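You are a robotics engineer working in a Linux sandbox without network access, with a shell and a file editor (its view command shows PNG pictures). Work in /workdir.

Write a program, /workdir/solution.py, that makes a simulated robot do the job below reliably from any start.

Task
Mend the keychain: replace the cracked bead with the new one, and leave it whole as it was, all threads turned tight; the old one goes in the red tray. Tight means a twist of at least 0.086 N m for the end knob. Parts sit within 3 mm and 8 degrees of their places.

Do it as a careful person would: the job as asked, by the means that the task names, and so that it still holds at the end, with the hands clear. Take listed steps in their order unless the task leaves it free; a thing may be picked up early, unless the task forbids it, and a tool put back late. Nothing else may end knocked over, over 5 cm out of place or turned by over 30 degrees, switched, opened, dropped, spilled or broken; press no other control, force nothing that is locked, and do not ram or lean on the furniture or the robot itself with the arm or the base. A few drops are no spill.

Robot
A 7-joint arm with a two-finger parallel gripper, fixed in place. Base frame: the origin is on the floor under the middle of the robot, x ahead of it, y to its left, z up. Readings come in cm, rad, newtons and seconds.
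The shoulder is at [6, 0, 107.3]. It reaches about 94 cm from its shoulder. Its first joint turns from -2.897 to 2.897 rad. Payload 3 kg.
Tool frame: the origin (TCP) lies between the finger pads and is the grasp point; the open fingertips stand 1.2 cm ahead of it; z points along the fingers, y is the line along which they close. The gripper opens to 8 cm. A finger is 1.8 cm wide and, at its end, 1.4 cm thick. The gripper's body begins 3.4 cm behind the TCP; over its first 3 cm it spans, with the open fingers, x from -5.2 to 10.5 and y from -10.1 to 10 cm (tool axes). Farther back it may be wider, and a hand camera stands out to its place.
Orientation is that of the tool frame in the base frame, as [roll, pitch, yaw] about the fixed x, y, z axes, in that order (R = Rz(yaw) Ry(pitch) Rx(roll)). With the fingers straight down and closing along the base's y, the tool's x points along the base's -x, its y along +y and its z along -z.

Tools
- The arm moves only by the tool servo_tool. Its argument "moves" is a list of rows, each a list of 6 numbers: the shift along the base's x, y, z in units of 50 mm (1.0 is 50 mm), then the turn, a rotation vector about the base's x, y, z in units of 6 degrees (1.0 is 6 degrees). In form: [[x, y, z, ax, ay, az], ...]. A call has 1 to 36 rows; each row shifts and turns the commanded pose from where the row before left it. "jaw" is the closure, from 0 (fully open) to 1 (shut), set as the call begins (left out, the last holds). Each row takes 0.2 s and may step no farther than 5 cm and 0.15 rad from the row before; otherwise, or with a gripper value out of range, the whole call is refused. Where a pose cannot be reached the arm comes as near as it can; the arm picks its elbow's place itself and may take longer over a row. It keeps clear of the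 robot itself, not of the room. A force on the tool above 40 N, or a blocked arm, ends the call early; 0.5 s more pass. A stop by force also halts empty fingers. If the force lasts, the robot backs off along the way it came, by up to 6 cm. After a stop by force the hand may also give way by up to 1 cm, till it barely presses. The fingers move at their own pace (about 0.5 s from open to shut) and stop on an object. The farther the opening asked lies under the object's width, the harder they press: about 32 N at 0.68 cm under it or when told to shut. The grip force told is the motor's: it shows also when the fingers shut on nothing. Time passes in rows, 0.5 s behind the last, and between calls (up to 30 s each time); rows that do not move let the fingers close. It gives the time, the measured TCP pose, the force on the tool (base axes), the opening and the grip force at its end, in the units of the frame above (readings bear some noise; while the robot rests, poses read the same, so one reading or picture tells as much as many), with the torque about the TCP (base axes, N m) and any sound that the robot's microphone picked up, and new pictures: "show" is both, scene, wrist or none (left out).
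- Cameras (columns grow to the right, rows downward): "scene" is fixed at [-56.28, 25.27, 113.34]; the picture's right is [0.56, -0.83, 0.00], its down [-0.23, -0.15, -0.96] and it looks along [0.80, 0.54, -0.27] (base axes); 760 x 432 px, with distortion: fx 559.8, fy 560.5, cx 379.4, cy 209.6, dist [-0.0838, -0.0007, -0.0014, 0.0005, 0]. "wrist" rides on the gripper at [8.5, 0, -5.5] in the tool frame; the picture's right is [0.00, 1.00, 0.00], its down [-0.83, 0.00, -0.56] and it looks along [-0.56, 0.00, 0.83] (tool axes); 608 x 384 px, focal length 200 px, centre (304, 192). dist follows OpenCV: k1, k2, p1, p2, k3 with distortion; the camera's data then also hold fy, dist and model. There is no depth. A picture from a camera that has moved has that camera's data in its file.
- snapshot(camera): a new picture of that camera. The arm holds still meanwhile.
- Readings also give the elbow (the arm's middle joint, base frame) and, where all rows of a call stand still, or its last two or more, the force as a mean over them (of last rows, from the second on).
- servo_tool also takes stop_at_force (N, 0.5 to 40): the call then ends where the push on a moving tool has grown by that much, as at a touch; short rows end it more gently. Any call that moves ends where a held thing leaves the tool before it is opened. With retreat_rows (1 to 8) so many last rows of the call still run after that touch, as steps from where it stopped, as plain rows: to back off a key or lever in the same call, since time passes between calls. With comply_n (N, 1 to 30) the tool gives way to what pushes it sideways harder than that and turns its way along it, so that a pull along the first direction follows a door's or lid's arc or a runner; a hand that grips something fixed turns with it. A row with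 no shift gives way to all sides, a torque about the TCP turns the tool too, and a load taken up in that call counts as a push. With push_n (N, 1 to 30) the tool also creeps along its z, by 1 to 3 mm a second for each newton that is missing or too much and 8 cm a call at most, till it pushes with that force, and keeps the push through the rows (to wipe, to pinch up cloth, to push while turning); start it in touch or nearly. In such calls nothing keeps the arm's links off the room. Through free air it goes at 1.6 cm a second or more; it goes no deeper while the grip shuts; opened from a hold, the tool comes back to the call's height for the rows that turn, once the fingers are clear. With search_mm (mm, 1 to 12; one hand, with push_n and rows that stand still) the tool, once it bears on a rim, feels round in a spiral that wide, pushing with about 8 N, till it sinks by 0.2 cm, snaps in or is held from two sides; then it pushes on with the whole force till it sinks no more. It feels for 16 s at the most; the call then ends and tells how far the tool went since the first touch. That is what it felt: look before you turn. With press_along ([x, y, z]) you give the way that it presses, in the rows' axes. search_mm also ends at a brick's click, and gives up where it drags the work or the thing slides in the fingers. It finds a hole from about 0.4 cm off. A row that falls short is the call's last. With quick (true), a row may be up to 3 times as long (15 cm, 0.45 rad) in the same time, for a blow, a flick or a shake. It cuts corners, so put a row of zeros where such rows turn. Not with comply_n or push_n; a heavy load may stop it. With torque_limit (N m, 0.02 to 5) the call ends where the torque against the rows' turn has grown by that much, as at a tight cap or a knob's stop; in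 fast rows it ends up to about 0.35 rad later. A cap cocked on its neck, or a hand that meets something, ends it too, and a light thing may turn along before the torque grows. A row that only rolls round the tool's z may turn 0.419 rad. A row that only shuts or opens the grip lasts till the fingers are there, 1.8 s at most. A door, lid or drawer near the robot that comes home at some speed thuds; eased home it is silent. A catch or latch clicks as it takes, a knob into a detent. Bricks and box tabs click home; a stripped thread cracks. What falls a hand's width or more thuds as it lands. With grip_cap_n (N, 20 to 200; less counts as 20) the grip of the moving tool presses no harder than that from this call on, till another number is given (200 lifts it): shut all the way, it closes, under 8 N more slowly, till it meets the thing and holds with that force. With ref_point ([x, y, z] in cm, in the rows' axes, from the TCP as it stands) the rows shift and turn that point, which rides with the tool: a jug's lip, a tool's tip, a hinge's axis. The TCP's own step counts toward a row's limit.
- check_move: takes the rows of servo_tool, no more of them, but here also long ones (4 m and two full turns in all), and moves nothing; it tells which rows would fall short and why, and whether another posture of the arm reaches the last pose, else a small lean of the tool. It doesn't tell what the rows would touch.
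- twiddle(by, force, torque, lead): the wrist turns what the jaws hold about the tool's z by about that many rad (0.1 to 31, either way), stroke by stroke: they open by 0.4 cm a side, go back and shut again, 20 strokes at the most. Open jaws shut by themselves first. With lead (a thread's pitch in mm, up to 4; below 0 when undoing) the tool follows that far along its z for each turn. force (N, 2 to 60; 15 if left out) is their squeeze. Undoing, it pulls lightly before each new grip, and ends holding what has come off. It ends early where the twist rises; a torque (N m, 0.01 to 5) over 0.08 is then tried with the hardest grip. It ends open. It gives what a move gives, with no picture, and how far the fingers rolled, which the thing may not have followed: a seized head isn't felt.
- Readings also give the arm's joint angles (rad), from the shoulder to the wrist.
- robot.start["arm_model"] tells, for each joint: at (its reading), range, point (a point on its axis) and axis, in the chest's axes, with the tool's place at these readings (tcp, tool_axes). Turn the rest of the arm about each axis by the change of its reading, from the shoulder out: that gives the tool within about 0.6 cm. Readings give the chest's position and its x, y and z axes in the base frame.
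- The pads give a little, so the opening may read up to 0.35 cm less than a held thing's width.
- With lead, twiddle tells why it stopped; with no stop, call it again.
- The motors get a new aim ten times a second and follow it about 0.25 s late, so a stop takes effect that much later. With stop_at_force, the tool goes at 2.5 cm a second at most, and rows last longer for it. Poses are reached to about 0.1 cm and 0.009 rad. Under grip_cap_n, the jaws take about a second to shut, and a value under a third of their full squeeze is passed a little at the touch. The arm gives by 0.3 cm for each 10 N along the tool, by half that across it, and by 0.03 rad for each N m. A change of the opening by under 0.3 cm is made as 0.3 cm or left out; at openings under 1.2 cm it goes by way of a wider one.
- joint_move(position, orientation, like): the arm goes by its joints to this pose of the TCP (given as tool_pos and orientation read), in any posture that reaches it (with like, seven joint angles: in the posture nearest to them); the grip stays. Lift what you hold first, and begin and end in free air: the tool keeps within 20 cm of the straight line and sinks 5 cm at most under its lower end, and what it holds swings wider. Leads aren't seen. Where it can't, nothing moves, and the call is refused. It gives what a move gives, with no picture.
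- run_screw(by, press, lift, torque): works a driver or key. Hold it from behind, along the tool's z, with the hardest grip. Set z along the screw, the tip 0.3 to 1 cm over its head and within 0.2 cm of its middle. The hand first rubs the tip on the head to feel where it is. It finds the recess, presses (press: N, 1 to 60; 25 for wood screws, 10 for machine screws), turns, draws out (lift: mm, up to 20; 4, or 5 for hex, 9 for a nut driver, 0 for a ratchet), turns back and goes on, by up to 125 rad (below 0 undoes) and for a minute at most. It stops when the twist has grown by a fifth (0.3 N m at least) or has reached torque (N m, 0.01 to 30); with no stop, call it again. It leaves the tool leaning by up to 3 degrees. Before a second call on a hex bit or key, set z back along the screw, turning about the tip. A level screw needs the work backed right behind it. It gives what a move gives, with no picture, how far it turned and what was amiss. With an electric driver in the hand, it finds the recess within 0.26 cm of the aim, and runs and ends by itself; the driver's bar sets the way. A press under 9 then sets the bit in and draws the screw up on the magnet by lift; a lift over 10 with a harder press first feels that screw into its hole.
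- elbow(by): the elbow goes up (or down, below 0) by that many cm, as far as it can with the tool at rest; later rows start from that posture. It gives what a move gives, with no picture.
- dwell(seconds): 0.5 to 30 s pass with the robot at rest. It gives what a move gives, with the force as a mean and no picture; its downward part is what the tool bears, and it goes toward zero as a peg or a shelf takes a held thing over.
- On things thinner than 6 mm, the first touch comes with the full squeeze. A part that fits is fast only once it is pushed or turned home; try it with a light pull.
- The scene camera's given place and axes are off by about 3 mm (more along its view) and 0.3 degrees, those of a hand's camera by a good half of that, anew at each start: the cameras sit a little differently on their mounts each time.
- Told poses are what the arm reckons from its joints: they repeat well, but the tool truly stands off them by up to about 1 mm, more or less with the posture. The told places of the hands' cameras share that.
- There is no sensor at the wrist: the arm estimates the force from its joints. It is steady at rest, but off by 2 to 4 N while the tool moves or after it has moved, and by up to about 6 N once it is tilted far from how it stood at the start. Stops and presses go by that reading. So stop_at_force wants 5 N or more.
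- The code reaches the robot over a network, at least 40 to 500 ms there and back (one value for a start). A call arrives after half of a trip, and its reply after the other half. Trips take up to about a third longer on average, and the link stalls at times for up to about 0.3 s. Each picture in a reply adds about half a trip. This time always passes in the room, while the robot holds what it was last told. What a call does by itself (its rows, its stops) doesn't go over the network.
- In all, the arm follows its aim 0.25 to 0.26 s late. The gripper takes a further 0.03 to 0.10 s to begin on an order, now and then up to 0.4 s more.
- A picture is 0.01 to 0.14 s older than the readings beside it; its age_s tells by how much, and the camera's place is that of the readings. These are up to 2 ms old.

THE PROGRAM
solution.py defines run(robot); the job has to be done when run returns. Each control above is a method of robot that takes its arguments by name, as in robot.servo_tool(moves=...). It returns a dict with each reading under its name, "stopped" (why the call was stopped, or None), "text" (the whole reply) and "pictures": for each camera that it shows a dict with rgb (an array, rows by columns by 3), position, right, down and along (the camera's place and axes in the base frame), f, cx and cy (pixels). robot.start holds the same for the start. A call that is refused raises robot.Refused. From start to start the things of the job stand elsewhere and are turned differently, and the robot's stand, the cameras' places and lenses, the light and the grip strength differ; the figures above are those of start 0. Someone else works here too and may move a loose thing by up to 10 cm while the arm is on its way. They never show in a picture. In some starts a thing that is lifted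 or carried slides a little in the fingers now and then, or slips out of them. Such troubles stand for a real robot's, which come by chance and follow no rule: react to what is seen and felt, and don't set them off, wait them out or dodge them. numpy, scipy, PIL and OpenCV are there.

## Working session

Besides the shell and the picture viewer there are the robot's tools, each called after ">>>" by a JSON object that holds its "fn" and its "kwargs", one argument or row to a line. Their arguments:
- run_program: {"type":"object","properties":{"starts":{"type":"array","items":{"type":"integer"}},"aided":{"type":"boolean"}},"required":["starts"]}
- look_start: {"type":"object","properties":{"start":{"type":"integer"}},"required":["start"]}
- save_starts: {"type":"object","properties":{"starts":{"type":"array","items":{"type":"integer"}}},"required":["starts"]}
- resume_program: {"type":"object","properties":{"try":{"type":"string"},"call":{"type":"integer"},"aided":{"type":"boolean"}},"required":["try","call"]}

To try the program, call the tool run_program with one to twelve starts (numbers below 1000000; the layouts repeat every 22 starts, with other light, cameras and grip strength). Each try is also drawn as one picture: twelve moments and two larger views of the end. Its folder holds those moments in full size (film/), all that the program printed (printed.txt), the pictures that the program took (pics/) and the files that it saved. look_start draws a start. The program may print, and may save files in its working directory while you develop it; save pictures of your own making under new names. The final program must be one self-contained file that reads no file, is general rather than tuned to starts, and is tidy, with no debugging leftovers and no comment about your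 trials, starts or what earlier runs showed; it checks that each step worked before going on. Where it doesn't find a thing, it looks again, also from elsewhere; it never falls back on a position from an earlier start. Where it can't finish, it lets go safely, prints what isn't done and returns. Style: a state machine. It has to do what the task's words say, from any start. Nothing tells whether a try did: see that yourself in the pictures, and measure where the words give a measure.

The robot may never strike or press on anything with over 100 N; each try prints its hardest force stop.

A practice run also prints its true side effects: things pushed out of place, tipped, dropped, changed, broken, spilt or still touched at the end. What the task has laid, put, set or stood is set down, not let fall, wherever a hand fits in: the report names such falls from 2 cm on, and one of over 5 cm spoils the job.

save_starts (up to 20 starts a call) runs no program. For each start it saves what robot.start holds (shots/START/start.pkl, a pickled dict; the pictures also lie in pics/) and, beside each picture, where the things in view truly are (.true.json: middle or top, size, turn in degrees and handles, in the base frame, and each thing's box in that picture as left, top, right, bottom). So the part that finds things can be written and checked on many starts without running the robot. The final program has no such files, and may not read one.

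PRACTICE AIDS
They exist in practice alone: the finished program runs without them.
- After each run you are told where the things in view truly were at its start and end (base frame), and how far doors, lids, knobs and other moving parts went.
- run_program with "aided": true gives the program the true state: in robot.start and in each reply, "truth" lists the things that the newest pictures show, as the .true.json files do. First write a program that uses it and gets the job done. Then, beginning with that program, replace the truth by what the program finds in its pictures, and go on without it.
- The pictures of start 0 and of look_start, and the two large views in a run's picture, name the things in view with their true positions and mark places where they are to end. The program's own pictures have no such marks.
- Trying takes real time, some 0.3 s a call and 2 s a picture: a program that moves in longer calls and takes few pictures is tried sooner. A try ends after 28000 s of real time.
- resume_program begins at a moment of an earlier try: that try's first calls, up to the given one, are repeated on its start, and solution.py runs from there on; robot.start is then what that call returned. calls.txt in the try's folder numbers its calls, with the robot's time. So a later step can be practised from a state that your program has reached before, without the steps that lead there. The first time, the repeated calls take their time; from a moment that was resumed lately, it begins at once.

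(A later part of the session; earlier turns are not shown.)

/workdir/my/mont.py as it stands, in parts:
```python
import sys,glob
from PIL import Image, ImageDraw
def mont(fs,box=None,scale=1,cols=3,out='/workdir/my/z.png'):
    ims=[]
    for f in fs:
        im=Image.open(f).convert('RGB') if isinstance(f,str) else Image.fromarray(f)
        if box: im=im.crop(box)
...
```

```bash
cd /workdir && cat > my/aided.py <<'E'
import numpy as np, pickle
from scipy.spatial.transform import Rotation as Rot
UP=np.array([0,0,1.]); FLIP=np.diag([-1.,1,-1]); SH=np.array([6,0,107.3])
def rz(a): return Rot.from_rotvec([0,0,a]).as_matrix()
def az(p): return np.arctan2(p[1]-SH[1],p[0]-SH[0])
class Arm:
    def __init__(s,robot):
        s.r=robot; s.log=[]; s.T={}; s.take(robot.start,'start'); s.sync()
    def take(s,r,tag=''):
        s.last=r; s.pos=np.array(r['tool_pos'],float); s.rot=Rot.from_euler('xyz',r['orientation']).as_matrix()
        s.log.append((tag,dict(r)))
        if r.get('pictures'):
            for t in r.get('truth',[]):
                n=t['name']
                if n=='small bead':
                    if abs(t['centre'][2]-79.5)<.7 or abs(t['centre'][2]-81.2)<.7:
                        if 'keychain bar' in s.T and np.hypot(*(np.array(t['centre'])-s.T['keychain bar']['centre'])[:2])<1: continue
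                    s.T['pink']=t
                else: s.T[n]=t
        if r.get('stopped') or 'sound' in r['text']: print('  !',tag,r['time'],r['stopped'],[l for l in r['text'].split('\n') if 'sound' in l])
        return r
    def heading(s,R):
        h=np.arctan2(-R[0,1],R[1,1]); e=az(s.pos)-s.last['joint angles'][6]
        return h+2*np.pi*np.round((e-h)/2/np.pi)
    def sync(s): s.cp=s.pos.copy(); s.cr=s.rot.copy()
    def go(s,p,h=None,tilt=None,step=2.5,tag='go',**kw):
        h0=s.heading(s.cr); t0=Rot.from_matrix(s.cr@(rz(h0)@FLIP).T).as_rotvec()
        h=h0 if h is None else h; t1=np.zeros(3) if tilt is None else tilt
        p=np.array(p,float)
        n=int(max(1,np.ceil(np.linalg.norm(p-s.cp)/step),np.ceil((abs(h-h0)+np.linalg.norm(t1-t0))/0.14)))
        rows=[];R0=s.cr
        for k in np.arange(1,n+1)/n:
            R=Rot.from_rotvec(t0+k*(t1-t0)).as_matrix()@rz(h0+k*(h-h0))@FLIP
            rows.append(list((p-s.cp)/n/5)+list(np.degrees(Rot.from_matrix(R@R0.T).as_rotvec())/6)); R0=R
        while rows:
            k=dict(kw)
            if len(rows)>36: k.pop('show',None)
            r=s.take(s.r.servo_tool(moves=rows[:36],**k),tag); rows=rows[36:]
            if r['stopped']: s.sync(); return r
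        s.cp=p; s.cr=R
        if np.linalg.norm(s.pos-p)>0.2: print('  off',tag,(s.pos-p).round(2)); s.sync()
        else:
            s.cp=s.cp+0.25*(s.pos-s.cp); s.cr=Rot.from_rotvec(0.25*Rot.from_matrix(s.rot@s.cr.T).as_rotvec()).as_matrix()@s.cr
        return r
    def jaw(s,gap,tag='jaw',**kw):
        r=s.take(s.r.servo_tool(moves=[[0]*6],jaw=1-gap/8,**kw),tag)
        if gap>0: s.sync()
        return r
    def roll(s,a,dz=0,tag='roll',**kw):
        n=int(np.ceil(abs(a)/0.38)); ax=s.cr[:,2]
        r=s.take(s.r.servo_tool(moves=[[0,0,dz/5/n]+list(ax*np.degrees(a)/6/n)]*n,**kw),tag); s.sync(); return r
    def c(s,n): return np.array(s.T[n]['centre'],float)
    def rep(s,tag,n):
        t=s.T[n]; print(tag,n,'t',s.last['time'],'inhand',(s.c(n)-s.pos).round(2),'tilt',t['tilt'],'gap',s.last['finger_gap'],'bar',s.T['keychain bar']['centre'],s.T['keychain bar']['tilt'])
def leanfor(p):
    d=np.hypot(*(p-SH)[:2]); a=az(p)
    for L in np.radians(np.arange(0,25,2)):
        if np.hypot(d-20.7*np.sin(L)-8.8*np.cos(L),p[2]+20.7*np.cos(L)-8.8*np.sin(L)-SH[2])<70.3: break
    return L*np.array([np.sin(a),-np.cos(a),0])
def run(robot):
    A=Arm(robot)
    try: job(A)
    finally: pickle.dump(A.log,open('log.pkl','wb'))
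def job(A):
    robot=A.r
    k=A.c('end knob'); a=az(k)
    A.go([*A.pos[:2],max(A.pos[2],106)])
    out=np.array([np.cos(a),np.sin(a),0])
    A.go([*(k-6*out)[:2],106],a,show='both',tag='over')
    print({n:(t.get('centre'),t.get('yaw'),t.get('size')) for n,t in A.T.items() if n in('leaflet',)})
    for t in(-1.57,0,1.57): A.go(k+3.5*UP,a+t,show='wrist',tag='cal')
    k=A.c('end knob'); H=a-1.7
    A.go(k+3.5*UP,H); A.jaw(3.6,grip_cap_n=24); A.go(k+0.3*UP,H,show='wrist',tag='pregrip')
    for i in range(12):
        A.jaw(0); A.roll(-4.8); p=A.pos.copy(); h=A.heading(A.cr)
        A.go(p+0.4*UP,h,show='wrist',tag='pull')
        if A.c('keychain bar')[2]<81.5: break
        A.go(p,h); A.jaw(3.2); A.roll(4.8); A.go(k+(0.3+0.053*(i+1))*UP,H)
    print('strokes',i+1); A.rep('off','end knob')
    A.go(k+3.5*UP,h); A.go(k+3.5*UP,a,show='wrist',tag='held knob'); A.rep('up','end knob')
    obs=[A.c('new bead'),np.array(A.T['red tray']['top'])]
    side=np.array([out[1],-out[0],0])
    spots=[k-11*out+s*side for s in(2,7)]
    if np.linalg.norm((obs[1]-spots[1])[:2])<10: spots=[k-11*out+s*side for s in(-3,1.5)]
    def toward(p): 
        h=np.arctan2(k[1]-p[1],k[0]-p[0]); return h+2*np.pi*np.round((az(p)+0.7-h)/2/np.pi)
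    def setdown(n,p,z,h,tilt=None):
        A.go([p[0],p[1],91.5],h,tilt,show='wrist',tag='carry '+n); A.rep('carried',n)
        A.go([p[0],p[1],z+2],h,tilt,show='wrist',tag='low '+n); A.rep('low',n)
        dz=A.pos[2]-A.c(n)[2]
        A.go([p[0],p[1],z+dz-0.3],h,tilt,step=0.15,stop_at_force=6,tag='touch'); 
        A.jaw(4); A.go([p[0],p[1],z+4],h,tilt,show='wrist',tag='left '+n); print('left',A.T[n]['centre'],A.T[n]['tilt']); A.go([p[0],p[1],91.5],h,tilt)
    def lift(n,dz):
        A.go(k+3.5*UP,a,show='wrist',tag='pre '+n); c=A.c(n); A.jaw(4); A.go(c+dz*UP,a,step=1,show='wrist',tag='pregrip '+n); A.jaw(0,show='wrist',tag='grip '+n); A.rep('grip',n)
        A.go([c[0],c[1],91.5],a,step=1,show='wrist',tag='held '+n); A.rep('up',n)
    def fetch(n):
        c=A.c(n); h=toward(c); tl=leanfor(c)
        A.go([c[0],c[1],91.5],h,tl,show='wrist',tag='above '+n); c=A.c(n); A.jaw(4)
        A.go(c+4*UP,h,tl,show='wrist',tag='near '+n); c=A.c(n)
        A.go(c+0.45*UP,h,tl,step=1,show='wrist',tag='pregrip '+n); A.jaw(0,show='wrist',tag='grip '+n); A.rep('grip',n)
        A.go([c[0],c[1],91.5],h,tl,show='wrist',tag='held '+n); A.rep('up',n)
        return h,tl
    def thread(n,z,h,tl,half):
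        b=A.c('keychain bar'); off=A.c(n)-A.pos
        A.go([b[0]-off[0],b[1]-off[1],91.5],h,tl,show='wrist',tag='carry '+n); A.rep('carried',n)
        off=A.c(n)-A.pos
        A.go(np.array([b[0],b[1],87.5+half+0.7])-off,h,tl,show='both',tag='hover '+n); A.rep('hover',n)
        off=(off+A.c(n)-A.pos)/2
        A.go(np.array([b[0],b[1],z-0.2])-off,h,tl,step=0.2,stop_at_force=6,show='wrist',tag='on '+n); A.rep('on',n)
    setdown('end knob',spots[0],74.9,toward(spots[0]))
    lift('pink',0.4); setdown('pink',spots[1],74.85,toward(spots[1]))
    lift('cracked bead',0.5); t=np.array(A.T['red tray']['top']); setdown('cracked bead',t,75.5,az(t),leanfor(t+UP))
    A.go(k+3.5*UP,a,show='wrist',tag='bare')
    h,tl=fetch('new bead'); thread('new bead',84.1,h,tl,1.1); A.jaw(4); A.go([*A.pos[:2],91.5],h,tl,show='wrist',tag='after new')
    h,tl=fetch('pink'); thread('pink',86.05,h,tl,.85); A.jaw(4); A.go([*A.pos[:2],91.5],h,tl,show='wrist',tag='after pink')
    h,tl=fetch('end knob'); thread('end knob',88.2,h,tl,.9)
    for i in range(4):
        r=A.take(robot.twiddle(by=20,force=20,lead=0.7,torque=0.12),'tw'); print('tw',r['fingers rolled'])
        if r['stopped']: break
    A.sync(); A.go(k+3.5*UP); A.go(k+3.5*UP,a,show='both',tag='end'); A.rep('end','end knob')
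E
cp my/aided.py solution.py
```

```text
(no output)
```

>>> {"fn": "run_program", "kwargs": {
  "starts": [1,7,11],
  "aided": true
}}

```text
start 1: the program ran to its end; ended at 399 s after 127 calls; force stops 0; side effects: none; picture: runs/013_start1/film.png
truly, at the start (base frame, cm): small bead middle [2.0, 66.5, 79.5], turned 0.0 degrees; small bead middle [2.0, 66.5, 81.2], turned 0.0 degrees; spacer bead middle [2.0, 66.5, 82.5], turned 0.0 degrees; new bead middle [-11.9, 63.2, 75.7], turned 33.0 degrees; small bead middle [2.0, 66.5, 86.0], turned 0.0 degrees; end knob middle [2.0, 66.5, 87.8], turned 0.0 degrees; cracked bead middle [2.0, 66.5, 84.1], turned 0.0 degrees; red tray top [21.0, 65.5, 74.4], turned 0.0 degrees; keychain bar middle [2.0, 66.5, 81.3], turned 0.0 degrees; bead peg board middle [-20.1, 61.1, 74.7], turned 33.0 degrees; large bead middle [-14.8, 67.8, 75.7], turned 33.0 degrees
truly, at the end (base frame, cm): small bead middle [2.0, 66.5, 79.5], turned -1.0 degrees; small bead middle [2.0, 66.5, 81.2], turned -1.0 degrees; spacer bead middle [2.0, 66.5, 82.5], turned -2.0 degrees; new bead middle [2.1, 66.5, 84.1], turned 29.0 degrees; small bead middle [2.0, 66.6, 86.0], turned 33.0 degrees; end knob middle [2.0, 66.5, 87.8], turned -172.0 degrees; cracked bead middle [21.0, 65.5, 75.5], turned -13.0 degrees; red tray top [21.0, 65.5, 74.4], turned 0.0 degrees; keychain bar middle [2.0, 66.5, 81.3], turned -2.0 degrees; large bead middle [-14.8, 67.8, 75.7], turned 33.0 degrees; scrap tray middle [21.0, 65.5, 74.9], turned 0.0 degrees; leaflet middle [9.2, 90.6, 87.3], turned -7.0 degrees; bead peg board middle [-20.1, 61.1, 74.7], turned 33.0 degrees
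 gap 1.9 bar [2.1, 66.5, 81.3] 0
  ! touch 153.5 stopped in row 13: the force on the tool changed by as much as was asked; the commanded pose now lies on the row's line, as far along as the tool got []
left [9.6, 56.0, 74.8] 0
grip cracked bead t 165.2 inhand [ 0.01  0.   -0.52] tilt 0 gap 2.48 bar [2.1, 66.5, 81.4] 0
up cracked bead t 167.6 inhand [ 0.02  0.02 -0.48] tilt 0 gap 2.48 bar [2.1, 66.5, 81.3] 0
carried cracked bead t 170.1 inhand [ 0.03 -0.02 -0.47] tilt 0 gap 2.48 bar [2.1, 66.5, 81.3] 0
low cracked bead t 172.4 inhand [ 0.04 -0.06 -0.54] tilt 0 gap 2.48 bar [2.1, 66.5, 81.3] 0
  ! touch 176.0 stopped in row 12: the force on the tool changed by as much as was asked; the commanded pose now lies on the row's line, as far along as the tool got []
left [21.0, 65.5, 75.5] 0
grip new bead t 192.0 inhand [ 0.02  0.02 -0.45] tilt 0 gap 2.48 bar [2.1, 66.5, 81.3] 0
up new bead t 194.4 inhand [ 0.04  0.03 -0.45] tilt 0 gap 2.48 bar [2.1, 66.5, 81.3] 0
carried new bead t 196.4 inhand [ 0.04 -0.05 -0.38] tilt 1 gap 2.48 bar [2.1, 66.5, 81.3] 0
hover new bead t 197.6 inhand [-0.01  0.04 -0.45] tilt 1 gap 2.48 bar [2.1, 66.5, 81.3] 0
  off on new bead [-0.    0.12  0.23]
on new bead t 204.0 inhand [ 0.02 -0.03 -0.44] tilt 1 gap 2.48 bar [2.1, 66.6, 81.3] 1
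grip pink t 217.2 inhand [ 0.12 -0.05 -0.33] tilt 0 gap 1.9 bar [2.1, 66.5, 81.3] 0
up pink t 219.5 inhand [ 0.13 -0.1  -0.36] tilt 0 gap 1.9 bar [2.1, 66.5, 81.3] 0
carried pink t 221.6 inhand [ 0.12 -0.09 -0.41] tilt 0 gap 1.9 bar [2.1, 66.5, 81.3] 0
hover pink t 222.7 inhand [ 0.12 -0.02 -0.37] tilt 0 gap 1.9 bar [2.1, 66.5, 81.3] 0
on pink t 227.2 inhand [ 0.06 -0.06 -0.4 ] tilt 0 gap 1.9 bar [2.1, 66.5, 81.3] 0
grip end knob t 238.5 inhand [ 0.07 -0.05 -0.46] tilt 0 gap 1.93 bar [2.1, 66.5, 81.3] 0
up end knob t 240.8 inhand [-0.01 -0.07 -0.45] tilt 0 gap 1.93 bar [2.1, 66.5, 81.3] 0
carried end knob t 242.9 inhand [ 0.06  0.02 -0.47] tilt 0 gap 1.93 bar [2.1, 66.5, 81.3] 0
hover end knob t 244.1 inhand [ 0.05 -0.01 -0.47] tilt 0 gap 1.93 bar [2.1, 66.5, 81.3] 0
  ! on end knob 246.7 stopped in row 6: the force on the tool changed by as much as was asked; the commanded pose now lies on the row's line, as far along as the tool got []
on end knob t 246.7 inhand [ 0.02 -0.02 -0.46] tilt 0 gap 1.93 bar [2.1, 66.5, 81.4] 0
tw 17.802
tw 18.85
  ! tw 396.2 the twist at the wrist rose to the torque asked for []
tw 2.059
end end knob t 398.4 inhand [-0.04  0.02 -3.47] tilt 0 gap 3.15 bar [2.0, 66.5, 81.3] 0

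start 7: the program ran to its end; ended at 219 s after 91 calls; force stops 0; side effects: none; picture: runs/013_start7/film.png
truly, at the start (base frame, cm): small bead middle [2.0, 71.5, 79.5], turned 0.0 degrees; small bead middle [2.0, 71.5, 81.2], turned 0.0 degrees; spacer bead middle [2.0, 71.5, 82.5], turned 0.0 degrees; new bead middle [-13.2, 77.1, 75.7], turned 3.0 degrees; small bead middle [2.0, 71.5, 86.0], turned 0.0 degrees; end knob middle [2.0, 71.5, 87.8], turned 0.0 degrees; cracked bead middle [2.0, 71.5, 84.1], turned 0.0 degrees; red tray top [21.0, 70.5, 74.4], turned 0.0 degrees
truly, at the end (base frame, cm): small bead middle [2.0, 71.5, 79.5], turned 0.0 degrees; small bead middle [2.0, 71.5, 81.2], turned 0.0 degrees; spacer bead middle [2.0, 71.5, 82.5], turned 0.0 degrees; new bead middle [-13.2, 77.1, 75.7], turned 3.0 degrees; small bead middle [2.0, 71.5, 86.0], turned 0.0 degrees; end knob middle [2.0, 71.5, 87.8], turned 0.0 degrees; cracked bead middle [2.0, 71.5, 84.1], turned 0.0 degrees; red tray top [21.0, 70.5, 74.4], turned 0.0 degrees; keychain bar middle [2.0, 71.5, 81.3], turned 0.0 degrees; scrap tray middle [21.0, 70.5, 74.9], turned 0.0 degrees; large bead middle [-13.5, 82.5, 75.7], turned 3.0 degrees; leaflet middle [14.3, 92.2, 87.3], turned -12.0 degrees; bead peg board middle [-21.5, 79.3, 74.7], turned 3.0 degrees
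9.03  16.88 -21.26] tilt 0 gap 0.0 bar [2.0, 71.5, 81.3] 0
  off touch [-28.03 -15.88   8.9 ]
  off left cracked bead [-28.03 -15.88  25.86]
left [2.0, 71.5, 84.1] 0
  off go [-28.03 -15.88  13.86]
  off bare [ -9.03 -16.88  14.06]
  off above new bead [  6.17 -22.48  13.86]
  off near new bead [  6.17 -22.48  25.66]
  off pregrip new bead [  6.17 -22.48  29.21]
grip new bead t 160.9 inhand [ -6.17  22.48 -29.66] tilt 0 gap 0.0 bar [2.0, 71.5, 81.3] 0
  off held new bead [  6.17 -22.48  13.86]
up new bead t 161.9 inhand [ -6.17  22.48 -29.66] tilt 0 gap 0.0 bar [2.0, 71.5, 81.3] 0
  off carry new bead [-2.65  0.79  2.25]
carried new bead t 168.8 inhand [-18.72  27.29 -18.05] tilt 0 gap 0.0 bar [2.0, 71.5, 81.3] 0
  off hover new bead [-15.2   5.6 -13.6]
hover new bead t 169.8 inhand [-18.72  27.29 -18.05] tilt 0 gap 0.0 bar [2.0, 71.5, 81.3] 0
  off on new bead [-15.2   5.6  -8.2]
on new bead t 190.1 inhand [-18.72  27.29 -18.05] tilt 0 gap 0.0 bar [2.0, 71.5, 81.3] 0
  off above pink [  3.37 -21.36   0.04]
  off near pink [  3.37 -21.36   1.55]
  off pregrip pink [  3.37 -21.36   5.1 ]
grip pink t 199.0 inhand [-3.37 21.36 -5.55] tilt 0 gap 0.0 bar [2.0, 71.5, 81.3] 0
  off held pink [  3.37 -21.36   0.05]
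up pink t 200.0 inhand [-3.37 21.36 -5.55] tilt 0 gap 0.0 bar [2.0, 71.5, 81.3] 0
carried pink t 200.9 inhand [-3.37 21.36 -5.55] tilt 0 gap 0.0 bar [2.0, 71.5, 81.3] 0
  off hover pink [ 0.    0.   -3.05]
hover pink t 201.9 inhand [-3.37 21.36 -5.55] tilt 0 gap 0.0 bar [2.0, 71.5, 81.3] 0
on pink t 202.9 inhand [-3.37 21.36 -5.55] tilt 0 gap 0.0 bar [2.0, 71.5, 81.3] 0
  off above end knob [  3.37 -21.36   0.05]
  off near end knob [  3.37 -21.36  -0.25]
  off pregrip end knob [  3.37 -21.36   3.3 ]
grip end knob t 211.0 inhand [-3.37 21.36 -3.75] tilt 0 gap 0.0 bar [2.0, 71.5, 81.3] 0
  off held end knob [  3.37 -21.36   0.05]
up end knob t 211.9 inhand [-3.37 21.36 -3.75] tilt 0 gap 0.0 bar [2.0, 71.5, 81.3] 0
carried end knob t 212.9 inhand [-3.37 21.36 -3.75] tilt 0 gap 0.0 bar [2.0, 71.5, 81.3] 0
  off hover end knob [ 0.   0.  -1.3]
hover end knob t 213.8 inhand [-3.37 21.36 -3.75] tilt 0 gap 0.0 bar [2.0, 71.5, 81.3] 0
  off on end knob [ 0.   0.  -0.2]
on end knob t 214.9 inhand [-3.37 21.36 -3.75] tilt 0 gap 0.0 bar [2.0, 71.5, 81.3] 0
  ! tw 217.1 the jaws are shut, and hold nothing []
tw 0.0
  off go [  3.37 -21.36   0.25]
  off end [  3.37 -21.36   0.25]
end end knob t 218.9 inhand [-3.37 21.36 -3.75] tilt 0 gap 0.0 bar [2.0, 71.5, 81.3] 0

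start 11: the program ran to its end; ended at 272 s after 126 calls; force stops 1, the hardest at 42 N; side effects: none; picture: runs/013_start11/film.png
truly, at the start (base frame, cm): small bead middle [48.4, 45.6, 79.5], turned -45.0 degrees; small bead middle [48.4, 45.6, 81.2], turned -45.0 degrees; spacer bead middle [48.4, 45.6, 82.5], turned -45.0 degrees; new bead middle [38.7, 57.8, 75.7], turned -22.0 degrees; small bead middle [48.4, 45.6, 86.0], turned -45.0 degrees; end knob middle [48.4, 45.6, 87.8], turned -45.0 degrees; cracked bead middle [48.4, 45.6, 84.1], turned -45.0 degrees; red tray top [44.6, 37.7, 74.4], turned -41.0 degrees; keychain bar middle [48.4, 45.6, 81.3], turned -45.0 degrees; scrap tray middle [44.6, 37.7, 74.9], turned -41.0 degrees
truly, at the end (base frame, cm): small bead middle [48.4, 45.6, 79.5], turned -42.0 degrees; small bead middle [48.4, 45.6, 81.2], turned -42.0 degrees; spacer bead middle [48.4, 45.6, 82.5], turned -42.0 degrees; new bead middle [48.5, 45.6, 84.1], turned -22.0 degrees; small bead middle [48.4, 45.6, 86.0], turned -33.0 degrees; end knob middle [37.8, 40.0, 75.0], turned -128.0 degrees; cracked bead middle [44.8, 38.2, 75.5], turned -48.0 degrees; red tray top [44.9, 38.0, 74.4], turned -43.0 degrees; keychain bar middle [48.4, 45.6, 81.3], turned -42.0 degrees; scrap tray middle [44.9, 38.0, 74.9], turned -43.0 degrees; large bead middle [40.8, 62.8, 75.7], turned -22.0 degrees; leaflet middle [65.9, 65.1, 87.3], turned -49.0 degrees; bead peg board middle [32.2, 63.4, 74.7], turned -22.0 degrees
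s line, as far along as the tool got []
left [42.1, 36.6, 75.2] 0
grip cracked bead t 172.0 inhand [ 0.02  0.04 -0.55] tilt 0 gap 2.48 bar [48.4, 45.6, 81.3] 0
up cracked bead t 174.4 inhand [ 0.07  0.04 -0.5 ] tilt 0 gap 2.48 bar [48.4, 45.6, 81.3] 0
carried cracked bead t 176.2 inhand [ 0.02  0.07 -0.59] tilt 0 gap 2.48 bar [48.4, 45.6, 81.3] 0
low cracked bead t 178.4 inhand [ 0.02  0.05 -0.49] tilt 0 gap 2.48 bar [48.4, 45.6, 81.3] 0
  ! touch 182.2 stopped in row 13: the force on the tool changed by as much as was asked; the commanded pose now lies on the row's line, as far along as the tool got []
left [44.9, 37.5, 75.5] 0
grip new bead t 199.7 inhand [ 0.    0.01 -0.35] tilt 0 gap 2.44 bar [48.4, 45.6, 81.3] 0
up new bead t 202.1 inhand [-0.01  0.05 -0.41] tilt 0 gap 2.44 bar [48.4, 45.6, 81.3] 0
carried new bead t 204.5 inhand [-0.05 -0.01 -0.37] tilt 0 gap 2.44 bar [48.4, 45.6, 81.3] 0
hover new bead t 205.8 inhand [ 0.    0.02 -0.36] tilt 0 gap 2.44 bar [48.4, 45.6, 81.3] 0
  off on new bead [0.1  0.01 0.23]
on new bead t 212.6 inhand [-0.02  0.   -0.39] tilt 0 gap 2.44 bar [48.4, 45.6, 81.3] 0
grip pink t 226.2 inhand [ 0.    0.04 -0.44] tilt 0 gap 1.91 bar [48.4, 45.6, 81.3] 0
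up pink t 228.7 inhand [ 0.   -0.01 -0.4 ] tilt 0 gap 1.91 bar [48.4, 45.6, 81.3] 0
carried pink t 230.7 inhand [ 0.02  0.03 -0.46] tilt 0 gap 1.91 bar [48.4, 45.6, 81.3] 0
hover pink t 231.9 inhand [ 0.02  0.04 -0.44] tilt 0 gap 1.91 bar [48.4, 45.6, 81.3] 0
on pink t 236.6 inhand [ 0.03  0.04 -0.43] tilt 0 gap 1.91 bar [48.4, 45.6, 81.3] 0
  off after pink [ 0.02 -0.09 -0.24]
  off pregrip end knob [0.03 0.18 1.49]
  ! grip end knob 249.0 stopped in row 1: the force on the tool passed its limit at 42 N (the readings are from after the stop); the commanded pose is now the measured one []
grip end knob t 249.0 inhand [-0.26 -0.35 -2.1 ] tilt 87 gap 1.51 bar [48.4, 45.6, 81.3] 0
  off held end knob [ 0.27 -0.13  0.  ]
up end knob t 251.4 inhand [ -0.27   0.03 -16.5 ] tilt 90 gap 1.49 bar [48.4, 45.6, 81.3] 0
carried end knob t 253.5 inhand [-10.92  -5.56 -16.57] tilt 90 gap 1.49 bar [48.4, 45.6, 81.3] 0
hover end knob t 256.1 inhand [-21.57 -11.2  -30.71] tilt 90 gap 1.49 bar [48.4, 45.6, 81.3] 0
  off on end knob [-2.41 -1.29 -2.39]
on end knob t 264.3 inhand [-24.43 -12.69 -34.25] tilt 90 gap 1.49 bar [48.4, 45.6, 81.3] 0
  ! tw 267.1 the jaws are shut, and hold nothing []
tw 0.0
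end end knob t 271.5 inhand [-10.62  -5.61 -16.3 ] tilt 90 gap 0.0 bar [48.4, 45.6, 81.3] 0
```

```bash
cd /workdir && head -8 runs/013_start7/printed.txt | cut -c1-200; echo; head -12 runs/013_start11/printed.txt | cut -c1-150; python3 - <<'E'
import pickle
L=pickle.load(open('runs/013_start7/log.pkl','rb'))
for tag,r in L[:6]: print(tag,r['time'],r['tool_pos'],r['orientation'],r['joint angles'],r['elbow'])
print(L[2][1]['text'][-600:])
E
```

```text
  off over [-1.039e+01 -1.138e+01  1.000e-02]
{}
  off cal [-10.08 -17.4   14.7 ]
  off cal [-10.08 -17.4   14.7 ]
  off cal [-10.08 -17.4   14.7 ]
  off go [-10.08 -17.4   14.7 ]
  off pregrip [-10.08 -17.4   17.9 ]
strokes 1

{'leaflet': ([65.9, 65.1, 87.3], -49.0, [42.0, 19.3, 26.5])}
strokes 8
off end knob t 124.5 inhand [-0.08 -0.07 -0.25] tilt 1 gap 1.91 bar [48.4, 45.6, 81.3] 0
up end knob t 131.2 inhand [ 0.06  0.04 -0.25] tilt 1 gap 1.91 bar [48.4, 45.6, 81.3] 0
carried end knob t 133.2 inhand [ 0.08  0.04 -0.29] tilt 1 gap 1.91 bar [48.4, 45.6, 81.3] 0
low end knob t 135.4 inhand [ 0.03  0.07 -0.24] tilt 0 gap 1.91 bar [48.4, 45.6, 81.3] 0
  ! touch 137.1 stopped in row 3: the force on the tool changed by as much as was asked; the commanded pose now lies on the row's line, as far along a
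left [37.8, 40.1, 75.0] 90
grip pink t 149.3 inhand [-0.01 -0.1  -0.38] tilt 0 gap 1.93 bar [48.4, 45.6, 81.3] 0
up pink t 151.6 inhand [ 0.    0.   -0.38] tilt 0 gap 1.93 bar [48.4, 45.6, 81.3] 0
carried pink t 153.6 inhand [-0.01 -0.07 -0.3 ] tilt 0 gap 1.93 bar [48.4, 45.6, 81.3] 0
low pink t 155.9 inhand [-0.07 -0.04 -0.34] tilt 0 gap 1.93 bar [48.4, 45.6, 81.3] 0
start 0.0 [-26.21, 34.24, 102.81] [3.141, 0.0, -3.142] [0.923, -0.719, 1.274, 2.339, 0.752, 1.178, 1.765] [-11.8, -10.41, 132.72]
go 1.0 [-26.24, 34.21, 106.02] [3.14, 0.0, -3.142] [0.951, -0.731, 1.201, 2.295, 0.716, 1.251, 1.777] [-11.19, -10.92, 132.78]
over 4.9 [-8.05, 54.13, 106.01] [3.14, -0.001, -2.106] [-0.04, -1.227, 1.323, 1.944, 1.159, 1.665, 0.059] [-22.7, 9.19, 119.91]
cal 5.9 [-8.08, 54.1, 106.0] [3.14, 0.0, -2.108] [-0.038, -1.227, 1.321, 1.946, 1.161, 1.663, 0.063] [-22.7, 9.1, 119.89]
cal 6.9 [-8.08, 54.1, 106.0] [3.14, 0.0, -2.108] [-0.038, -1.227, 1.321, 1.946, 1.161, 1.663, 0.063] [-22.7, 9.1, 119.89]
cal 7.8 [-8.08, 54.1, 106.0] [3.14, 0.0, -2.108] [-0.038, -1.227, 1.321, 1.946, 1.161, 1.663, 0.063] [-22.7, 9.1, 119.89]
time: 4.9
tool_pos: [-8.05, 54.13, 106.01]
orientation: [3.14, -0.001, -2.106]
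contact_force: [-0.1, 0.7, -0.8]
ft_torque: [-0.13, 0.1, 0.04]
finger_gap: 8.0
grip_force: 0.1
joint angles: [-0.04, -1.227, 1.323, 1.944, 1.159, 1.665, 0.059]
elbow: [-22.7, 9.19, 119.91]
out of reach, approached as far as the arm can: row 11 (row 11: the arm would meet the robot's body; short by 0.5 cm and 0.017 rad)
joints allow a turn about the tool's z of: [1.92, 0.0]
chest position: [0.01, -0.03, 107.29]
chest axes: [[1.0, -0.0001, 0.0], [0.0001, 1.0, 0.0001], [0.0, -0.0001, 1.0]]
```

```bash
cd /workdir && python3 - <<'E'
s=open('my/aided.py').read()
s=s.replace("""    A=Arm(robot)
    try: job(A)
    finally: pickle.dump(A.log,open('log.pkl','wb'))""","""    import sys
    o=sys.stdout; sys.stdout=open('notes.txt','w')
    A=Arm(robot)
    try: job(A)
    finally:
        sys.stdout.close(); sys.stdout=o; pickle.dump(A.log,open('log.pkl','wb'))""")
s=s.replace("""    A.go([*(k-6*out)[:2],106],a,show='both',tag='over')
""","""    A.go([*A.pos[:2],max(A.pos[2],110)])
    A.take(robot.joint_move(position=[*(SH+48*out)[:2],110],orientation=list(Rot.from_matrix(rz(a)@FLIP).as_euler('xyz')),like=[a,-0.1,0,2.0,0,1.0,0]),'jm'); A.sync()
    print('jm',A.last['joint angles'])
    A.go(A.cp,a,show='wrist',tag='far')
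    A.go([*(k-6*out)[:2],106],a,show='both',tag='over')
""")
s=s.replace("""    spots=[k-11*out+s*side for s in(2,7)]
    if np.linalg.norm((obs[1]-spots[1])[:2])<10: spots=[k-11*out+s*side for s in(-3,1.5)]
""","""    def rd(p,c,yaw,sz):
        q=np.abs(rz(-np.radians(yaw))@(p-c))[:2]-np.array(sz)/2; return np.linalg.norm(np.maximum(q,0))
    ky=np.radians(A.T['keychain bar']['yaw']); ky=0 if abs(ky)<.3 else -np.pi/4
    def cost(p,others):
        nb=A.T['new bead']; bc=A.c('new bead')+rz(np.radians(nb['yaw']))@np.array([-8.1,2.7,0])
        cl=min([rd(p,obs[1],A.T['red tray']['yaw'],(11,9)),rd(p,bc,nb['yaw'],(22,11))]+[np.linalg.norm((p-o)[:2])-1 for o in others])
        return -min(cl,4.5)*5+np.linalg.norm((p-k)[:2])+np.linalg.norm((p-SH)[:2])*.1
    C=[k+rz(ky)@np.array([u,v,0]) for u in np.arange(-20,21.) for v in np.arange(-12,2.) if np.hypot(u,v)>10.5]
    spots=[]
    for i in range(2): spots.append(min(C,key=lambda p:cost(p,spots)))
""")
s=s.replace("A.go(np.array([b[0],b[1],z-0.2])-off","A.go(np.array([b[0],b[1],z-(0.3 if 'knob' in n else 0)])-off")
s=s.replace("""A.go([c[0],c[1],91.5],h,tl,show='wrist',tag='above '+n); c=A.c(n); A.jaw(4)""","""A.go([c[0],c[1],91.5],h,tl,show='wrist',tag='above '+n); print('moved',n,(A.c(n)-c).round(1)); c=A.c(n); A.jaw(4)""")
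s=s.replace("""t=np.array(A.T['red tray']['top']); setdown""","""t=np.array(A.T['red tray']['top']); print('tray',t,obs[1]); setdown""")
open('my/aided.py','w').write(s)
E
cp my/aided.py solution.py
```

```text
(no output)
```

>>> {"fn": "run_program", "kwargs": {
  "starts": [2,3,6,7,11,13,17,20,21,22],
  "aided": true
}}

```text
start 2: the program ran to its end; ended at 373 s after 130 calls; force stops 1, the hardest at 40 N; side effects: none; picture: runs/014_start2/film.png
truly, at the start (base frame, cm): small bead middle [2.0, 66.5, 79.5], turned 0.0 degrees; small bead middle [2.0, 66.5, 81.2], turned 0.0 degrees; spacer bead middle [2.0, 66.5, 82.5], turned 0.0 degrees; new bead middle [-8.7, 62.5, 75.7], turned 13.0 degrees; small bead middle [2.0, 66.5, 86.0], turned 0.0 degrees; end knob middle [2.0, 66.5, 87.8], turned 0.0 degrees; cracked bead middle [2.0, 66.5, 84.1], turned 0.0 degrees; red tray top [21.0, 65.5, 74.4], turned 0.0 degrees; bead peg board middle [-17.2, 63.2, 74.7], turned 13.0 degrees; large bead middle [-9.9, 67.7, 75.7], turned 13.0 degrees; keychain bar middle [2.0, 66.5, 81.3], turned 0.0 degrees
truly, at the end (base frame, cm): small bead middle [2.0, 66.5, 79.5], turned 0.0 degrees; small bead middle [2.0, 66.5, 81.2], turned 0.0 degrees; spacer bead middle [2.0, 66.5, 82.5], turned 0.0 degrees; new bead middle [2.1, 66.4, 84.1], turned 11.0 degrees; small bead middle [2.0, 66.5, 86.0], turned 43.0 degrees; end knob middle [2.0, 66.5, 87.8], turned -170.0 degrees; cracked bead middle [21.1, 65.6, 75.5], turned -13.0 degrees; red tray top [21.0, 65.5, 74.4], turned 0.0 degrees; keychain bar middle [2.0, 66.5, 81.3], turned 0.0 degrees; large bead middle [-10.0, 67.9, 75.7], turned 14.0 degrees; leaflet middle [6.0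, 87.1, 87.3], turned -11.0 degrees; scrap tray middle [21.0, 65.5, 74.9], turned 0.0 degrees; bead peg board middle [-17.3, 63.4, 74.7], turned 14.0 degrees

start 3: the program ran to its end; ended at 392 s after 130 calls; force stops 0; side effects: none; picture: runs/014_start3/film.png
truly, at the start (base frame, cm): small bead middle [12.0, 66.5, 79.5], turned 0.0 degrees; small bead middle [12.0, 66.5, 81.2], turned 0.0 degrees; spacer bead middle [12.0, 66.5, 82.5], turned 0.0 degrees; new bead middle [1.1, 63.6, 75.7], turned 16.0 degrees; small bead middle [12.0, 66.5, 86.0], turned 0.0 degrees; end knob middle [12.0, 66.5, 87.8], turned 0.0 degrees; cracked bead middle [12.0, 66.5, 84.1], turned 0.0 degrees; red tray top [31.0, 65.5, 74.4], turned 0.0 degrees; bead peg board middle [-7.5, 63.9, 74.7], turned 16.0 degrees; keychain bar middle [12.0, 66.5, 81.3], turned 0.0 degrees; large bead middle [-0.4, 68.7, 75.7], turned 16.0 degrees
truly, at the end (base frame, cm): small bead middle [12.1, 66.5, 79.5], turned -1.0 degrees; small bead middle [12.1, 66.5, 81.2], turned -1.0 degrees; spacer bead middle [12.1, 66.5, 82.5], turned -1.0 degrees; new bead middle [12.1, 66.5, 84.1], turned 11.0 degrees; small bead middle [12.1, 66.5, 86.0], turned 36.0 degrees; end knob middle [12.1, 66.5, 87.8], turned 148.0 degrees; cracked bead middle [31.0, 65.6, 75.5], turned -11.0 degrees; red tray top [31.0, 65.5, 74.4], turned 0.0 degrees; keychain bar middle [12.1, 66.5, 81.3], turned -1.0 degrees; large bead middle [-0.4, 68.7, 75.7], turned 16.0 degrees; scrap tray middle [31.0, 65.5, 74.9], turned 0.0 degrees; bead peg board middle [-7.5, 63.9, 74.7], turned 16.0 degrees; leaflet middle [23.5, 91.8, 87.3], turned 21.0 degrees

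start 6: the program ran to its end; ended at 452 s after 131 calls; force stops 0; side effects: none; picture: runs/014_start6/film.png
truly, at the start (base frame, cm): small bead middle [48.4, 52.7, 79.5], turned -45.0 degrees; small bead middle [48.4, 52.7, 81.2], turned -45.0 degrees; spacer bead middle [48.4, 52.7, 82.5], turned -45.0 degrees; new bead middle [36.2, 43.2, 75.7], turned -43.0 degrees; small bead middle [48.4, 52.7, 86.0], turned -45.0 degrees; end knob middle [48.4, 52.7, 87.8], turned -45.0 degrees; cracked bead middle [48.4, 52.7, 84.1], turned -45.0 degrees; red tray top [61.2, 38.5, 74.4], turned -45.0 degrees; large bead middle [39.9, 47.1, 75.7], turned -43.0 degrees; bead peg board middle [32.2, 50.7, 74.7], turned -43.0 degrees; keychain bar middle [48.4, 52.7, 81.3], turned -45.0 degrees; scrap tray middle [61.2, 38.5, 74.9], turned -45.0 degrees
truly, at the end (base frame, cm): small bead middle [48.4, 52.7, 79.5], turned -46.0 degrees; small bead middle [48.4, 52.7, 81.2], turned -46.0 degrees; spacer bead middle [48.4, 52.7, 82.5], turned -46.0 degrees; new bead middle [37.6, 40.9, 75.9], turned 92.0 degrees; small bead middle [48.4, 52.7, 83.8], turned -157.0 degrees; end knob middle [48.4, 52.7, 87.8], turned -154.0 degrees; cracked bead middle [61.3, 38.6, 75.5], turned -58.0 degrees; red tray top [61.2, 38.5, 74.4], turned -45.0 degrees; keychain bar middle [48.4, 52.7, 81.3], turned -45.0 degrees; large bead middle [39.9, 47.1, 75.7], turned -44.0 degrees; bead peg board middle [32.2, 50.7, 74.7], turned -44.0 degrees; leaflet middle [62.8, 72.2, 87.3], turned -40.0 degrees; scrap tray middle [61.2, 38.5, 74.9], turned -45.0 degrees

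start 7: the program crashed; ended at 2 s after 3 calls; force stops 0; side effects: none; picture: runs/014_start7/film.png
truly, at the start (base frame, cm): small bead middle [2.0, 71.5, 79.5], turned 0.0 degrees; small bead middle [2.0, 71.5, 81.2], turned 0.0 degrees; spacer bead middle [2.0, 71.5, 82.5], turned 0.0 degrees; new bead middle [-13.2, 77.1, 75.7], turned 3.0 degrees; small bead middle [2.0, 71.5, 86.0], turned 0.0 degrees; end knob middle [2.0, 71.5, 87.8], turned 0.0 degrees; cracked bead middle [2.0, 71.5, 84.1], turned 0.0 degrees; red tray top [21.0, 70.5, 74.4], turned 0.0 degrees
truly, at the end (base frame, cm): small bead middle [2.0, 71.5, 79.5], turned 0.0 degrees; small bead middle [2.0, 71.5, 81.2], turned 0.0 degrees; spacer bead middle [2.0, 71.5, 82.5], turned 0.0 degrees; new bead middle [-13.2, 77.1, 75.7], turned 3.0 degrees; small bead middle [2.0, 71.5, 86.0], turned 0.0 degrees; end knob middle [2.0, 71.5, 87.8], turned 0.0 degrees; cracked bead middle [2.0, 71.5, 84.1], turned 0.0 degrees; red tray top [21.0, 70.5, 74.4], turned 0.0 degrees
Traceback (most recent call last):
  File "solution.py", line 64, in run
    try: job(A)
         ~~~^^^
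  File "solution.py", line 73, in job
    A.take(robot.joint_move(position=[*(SH+48*out)[:2],110],orientation=list(Rot.from_matrix(rz(a)@FLIP).as_euler('xyz')),like=[a,-0.1,0,2.0,0,1.0,0]),'jm'); A.sync()
           ~~~~~~~~~~~~~~~~^^^^^^^^^^^^^^^^^^^^^^^^^^^^^^^^^^^^^^^^^^^^^^^^^^^^^^^^^^^^^^^^^^^^^^^^^^^^^^^^^^^^^^^^^^^^^^^^^^^^^^^^^^^^^^^^^^^^^^^^^^^
Refused: it found no way there; nothing moved

start 11: the program ran to its end; ended at 428 s after 130 calls; force stops 0; side effects: none; picture: runs/014_start11/film.png
truly, at the start (base frame, cm): small bead middle [48.4, 45.6, 79.5], turned -45.0 degrees; small bead middle [48.4, 45.6, 81.2], turned -45.0 degrees; spacer bead middle [48.4, 45.6, 82.5], turned -45.0 degrees; new bead middle [38.7, 57.8, 75.7], turned -22.0 degrees; small bead middle [48.4, 45.6, 86.0], turned -45.0 degrees; end knob middle [48.4, 45.6, 87.8], turned -45.0 degrees; cracked bead middle [48.4, 45.6, 84.1], turned -45.0 degrees; red tray top [44.6, 37.7, 74.4], turned -41.0 degrees; keychain bar middle [48.4, 45.6, 81.3], turned -45.0 degrees; scrap tray middle [44.6, 37.7, 74.9], turned -41.0 degrees
truly, at the end (base frame, cm): small bead middle [48.5, 45.5, 79.5], turned -45.0 degrees; small bead middle [48.5, 45.5, 81.2], turned -45.0 degrees; spacer bead middle [48.5, 45.5, 82.5], turned -45.0 degrees; new bead middle [48.5, 45.5, 84.1], turned -25.0 degrees; small bead middle [48.5, 45.5, 86.0], turned 43.0 degrees; end knob middle [48.5, 45.5, 87.8], turned 106.0 degrees; cracked bead middle [44.7, 37.8, 75.5], turned -45.0 degrees; red tray top [44.6, 37.7, 74.4], turned -41.0 degrees; keychain bar middle [48.5, 45.5, 81.3], turned -45.0 degrees; scrap tray middle [44.6, 37.7, 74.9], turned -41.0 degrees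; large bead middle [40.8, 62.8, 75.7], turned -22.0 degrees; leaflet middle [65.9, 65.1, 87.3], turned -49.0 degrees; bead peg board middle [32.2, 63.4, 74.7], turned -22.0 degrees

start 13: the program ran to its end; ended at 363 s after 130 calls; force stops 0; side effects: none; picture: runs/014_start13/film.png
truly, at the start (base frame, cm): small bead middle [52.0, 56.2, 79.5], turned -45.0 degrees; small bead middle [52.0, 56.2, 81.2], turned -45.0 degrees; spacer bead middle [52.0, 56.2, 82.5], turned -45.0 degrees; new bead middle [34.5, 58.7, 75.7], turned -73.0 degrees; small bead middle [52.0, 56.2, 86.0], turned -45.0 degrees; end knob middle [52.0, 56.2, 87.8], turned -45.0 degrees; cracked bead middle [52.0, 56.2, 84.1], turned -45.0 degrees; red tray top [64.7, 42.1, 74.4], turned -45.0 degrees; large bead middle [39.7, 60.2, 75.7], turned -73.0 degrees; bead peg board middle [34.8, 67.2, 74.7], turned -73.0 degrees; keychain bar middle [52.0, 56.2, 81.3], turned -45.0 degrees
truly, at the end (base frame, cm): small bead middle [51.9, 56.2, 79.5], turned -49.0 degrees; small bead middle [51.9, 56.2, 81.2], turned -49.0 degrees; spacer bead middle [51.9, 56.2, 82.5], turned -48.0 degrees; new bead middle [51.9, 56.2, 84.1], turned -80.0 degrees; small bead middle [42.2, 52.1, 74.8], turned -106.0 degrees; end knob middle [52.0, 56.3, 87.8], turned 176.0 degrees; cracked bead middle [64.8, 42.2, 75.5], turned -58.0 degrees; red tray top [64.7, 42.1, 74.4], turned -45.0 degrees; keychain bar middle [51.9, 56.2, 81.3], turned -48.0 degrees; large bead middle [39.7, 60.2, 75.7], turned -73.0 degrees; scrap tray middle [64.7, 42.1, 74.9], turned -45.0 degrees; bead peg board middle [34.8, 67.2, 74.7], turned -73.0 degrees; leaflet middle [77.1, 62.7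, 87.3], turned -32.0 degrees

start 17: the program ran to its end; ended at 380 s after 130 calls; force stops 0; side effects: none; picture: runs/014_start17/film.png
truly, at the start (base frame, cm): small bead middle [17.0, 76.5, 79.5], turned 0.0 degrees; small bead middle [17.0, 76.5, 81.2], turned 0.0 degrees; spacer bead middle [17.0, 76.5, 82.5], turned 0.0 degrees; new bead middle [7.3, 64.6, 75.7], turned -3.0 degrees; small bead middle [17.0, 76.5, 86.0], turned 0.0 degrees; end knob middle [17.0, 76.5, 87.8], turned 0.0 degrees; cracked bead middle [17.0, 76.5, 84.1], turned 0.0 degrees; red tray top [36.0, 75.5, 74.4], turned 0.0 degrees
truly, at the end (base frame, cm): small bead middle [17.0, 76.5, 79.5], turned 0.0 degrees; small bead middle [17.0, 76.5, 81.2], turned -1.0 degrees; spacer bead middle [17.0, 76.5, 82.5], turned -1.0 degrees; new bead middle [17.0, 76.6, 84.1], turned -7.0 degrees; small bead middle [17.0, 76.5, 86.0], turned -2.0 degrees; end knob middle [17.0, 76.5, 87.8], turned -150.0 degrees; cracked bead middle [36.1, 75.8, 75.5], turned -9.0 degrees; red tray top [36.0, 75.5, 74.4], turned 0.0 degrees; keychain bar middle [17.0, 76.5, 81.3], turned 0.0 degrees; large bead middle [7.6, 70.0, 75.7], turned -3.0 degrees; leaflet middle [7.8, 98.7, 87.3], turned 19.0 degrees; scrap tray middle [36.0, 75.5, 74.9], turned 0.0 degrees; bead peg board middle [-0.6, 67.8, 74.7], turned -3.0 degrees

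start 20: the program crashed; ended at 2 s after 3 calls; force stops 0; side effects: none; picture: runs/014_start20/film.png
truly, at the start (base frame, cm): small bead middle [2.0, 76.5, 79.5], turned 0.0 degrees; small bead middle [2.0, 76.5, 81.2], turned 0.0 degrees; spacer bead middle [2.0, 76.5, 82.5], turned 0.0 degrees; new bead middle [-15.6, 62.3, 75.7], turned -21.0 degrees; small bead middle [2.0, 76.5, 86.0], turned 0.0 degrees; end knob middle [2.0, 76.5, 87.8], turned 0.0 degrees; cracked bead middle [2.0, 76.5, 84.1], turned 0.0 degrees; red tray top [21.0, 75.5, 74.4], turned 0.0 degrees
truly, at the end (base frame, cm): small bead middle [2.0, 76.5, 79.5], turned 0.0 degrees; small bead middle [2.0, 76.5, 81.2], turned 0.0 degrees; spacer bead middle [2.0, 76.5, 82.5], turned 0.0 degrees; new bead middle [-15.6, 62.3, 75.7], turned -21.0 degrees; small bead middle [2.0, 76.5, 86.0], turned 0.0 degrees; end knob middle [2.0, 76.5, 87.8], turned 0.0 degrees; cracked bead middle [2.0, 76.5, 84.1], turned 0.0 degrees; red tray top [21.0, 75.5, 74.4], turned 0.0 degrees
Traceback (most recent call last):
  File "solution.py", line 64, in run
    try: job(A)
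         ~~~^^^
  File "solution.py", line 73, in job
    A.take(robot.joint_move(position=[*(SH+48*out)[:2],110],orientation=list(Rot.from_matrix(rz(a)@FLIP).as_euler('xyz')),like=[a,-0.1,0,2.0,0,1.0,0]),'jm'); A.sync()
           ~~~~~~~~~~~~~~~~^^^^^^^^^^^^^^^^^^^^^^^^^^^^^^^^^^^^^^^^^^^^^^^^^^^^^^^^^^^^^^^^^^^^^^^^^^^^^^^^^^^^^^^^^^^^^^^^^^^^^^^^^^^^^^^^^^^^^^^^^^^
Refused: it found no way there; nothing moved

start 21: the program ran to its end; ended at 385 s after 130 calls; force stops 0; side effects: none; picture: runs/014_start21/film.png
truly, at the start (base frame, cm): small bead middle [12.0, 76.5, 79.5], turned 0.0 degrees; small bead middle [12.0, 76.5, 81.2], turned 0.0 degrees; spacer bead middle [12.0, 76.5, 82.5], turned 0.0 degrees; new bead middle [-2.3, 71.1, 75.7], turned 27.0 degrees; small bead middle [12.0, 76.5, 86.0], turned 0.0 degrees; end knob middle [12.0, 76.5, 87.8], turned 0.0 degrees; cracked bead middle [12.0, 76.5, 84.1], turned 0.0 degrees; red tray top [31.0, 75.5, 74.4], turned 0.0 degrees
truly, at the end (base frame, cm): small bead middle [11.9, 76.5, 79.5], turned 0.0 degrees; small bead middle [11.9, 76.5, 81.2], turned 0.0 degrees; spacer bead middle [11.9, 76.5, 82.5], turned 0.0 degrees; new bead middle [11.9, 76.5, 84.1], turned 22.0 degrees; small bead middle [11.9, 76.5, 86.0], turned 22.0 degrees; end knob middle [11.9, 76.5, 87.8], turned 156.0 degrees; cracked bead middle [31.1, 75.7, 75.5], turned -9.0 degrees; red tray top [31.0, 75.5, 74.4], turned 0.0 degrees; keychain bar middle [11.9, 76.5, 81.3], turned 0.0 degrees; large bead middle [-4.7, 75.9, 75.7], turned 27.0 degrees; scrap tray middle [31.0, 75.5, 74.9], turned 0.0 degrees; leaflet middle [8.0, 103.0, 87.3], turned 18.0 degrees; bead peg board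 middle [-10.7, 69.9, 74.7], turned 27.0 degrees

start 22: the program ran to its end; ended at 356 s after 129 calls; force stops 0; side effects: none; picture: runs/014_start22/film.png
truly, at the start (base frame, cm): small bead middle [2.0, 71.5, 79.5], turned 0.0 degrees; small bead middle [2.0, 71.5, 81.2], turned 0.0 degrees; spacer bead middle [2.0, 71.5, 82.5], turned 0.0 degrees; new bead middle [-9.0, 63.6, 75.7], turned 23.0 degrees; small bead middle [2.0, 71.5, 86.0], turned 0.0 degrees; end knob middle [2.0, 71.5, 87.8], turned 0.0 degrees; cracked bead middle [2.0, 71.5, 84.1], turned 0.0 degrees; red tray top [21.0, 70.5, 74.4], turned 0.0 degrees; bead peg board middle [-17.5, 62.8, 74.7], turned 23.0 degrees; large bead middle [-11.1, 68.5, 75.7], turned 23.0 degrees; keychain bar middle [2.0, 71.5, 81.3], turned 0.0 degrees
truly, at the end (base frame, cm): small bead middle [2.0, 71.4, 79.5], turned 2.0 degrees; small bead middle [2.0, 71.4, 81.2], turned 2.0 degrees; spacer bead middle [2.0, 71.4, 82.5], turned 2.0 degrees; new bead middle [2.0, 71.4, 84.1], turned 24.0 degrees; small bead middle [2.0, 71.4, 86.0], turned -16.0 degrees; end knob middle [2.0, 71.5, 87.8], turned -130.0 degrees; cracked bead middle [21.0, 70.5, 75.5], turned -12.0 degrees; red tray top [21.0, 70.5, 74.4], turned 0.0 degrees; keychain bar middle [2.0, 71.5, 81.3], turned -1.0 degrees; large bead middle [-11.1, 68.5, 75.7], turned 23.0 degrees; scrap tray middle [21.0, 70.5, 74.9], turned 0.0 degrees; leaflet middle [-4.4, 95.6, 87.3], turned 15.0 degrees; bead peg board middle [-17.5, 62.8, 74.7], turned 23.0 degrees
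```

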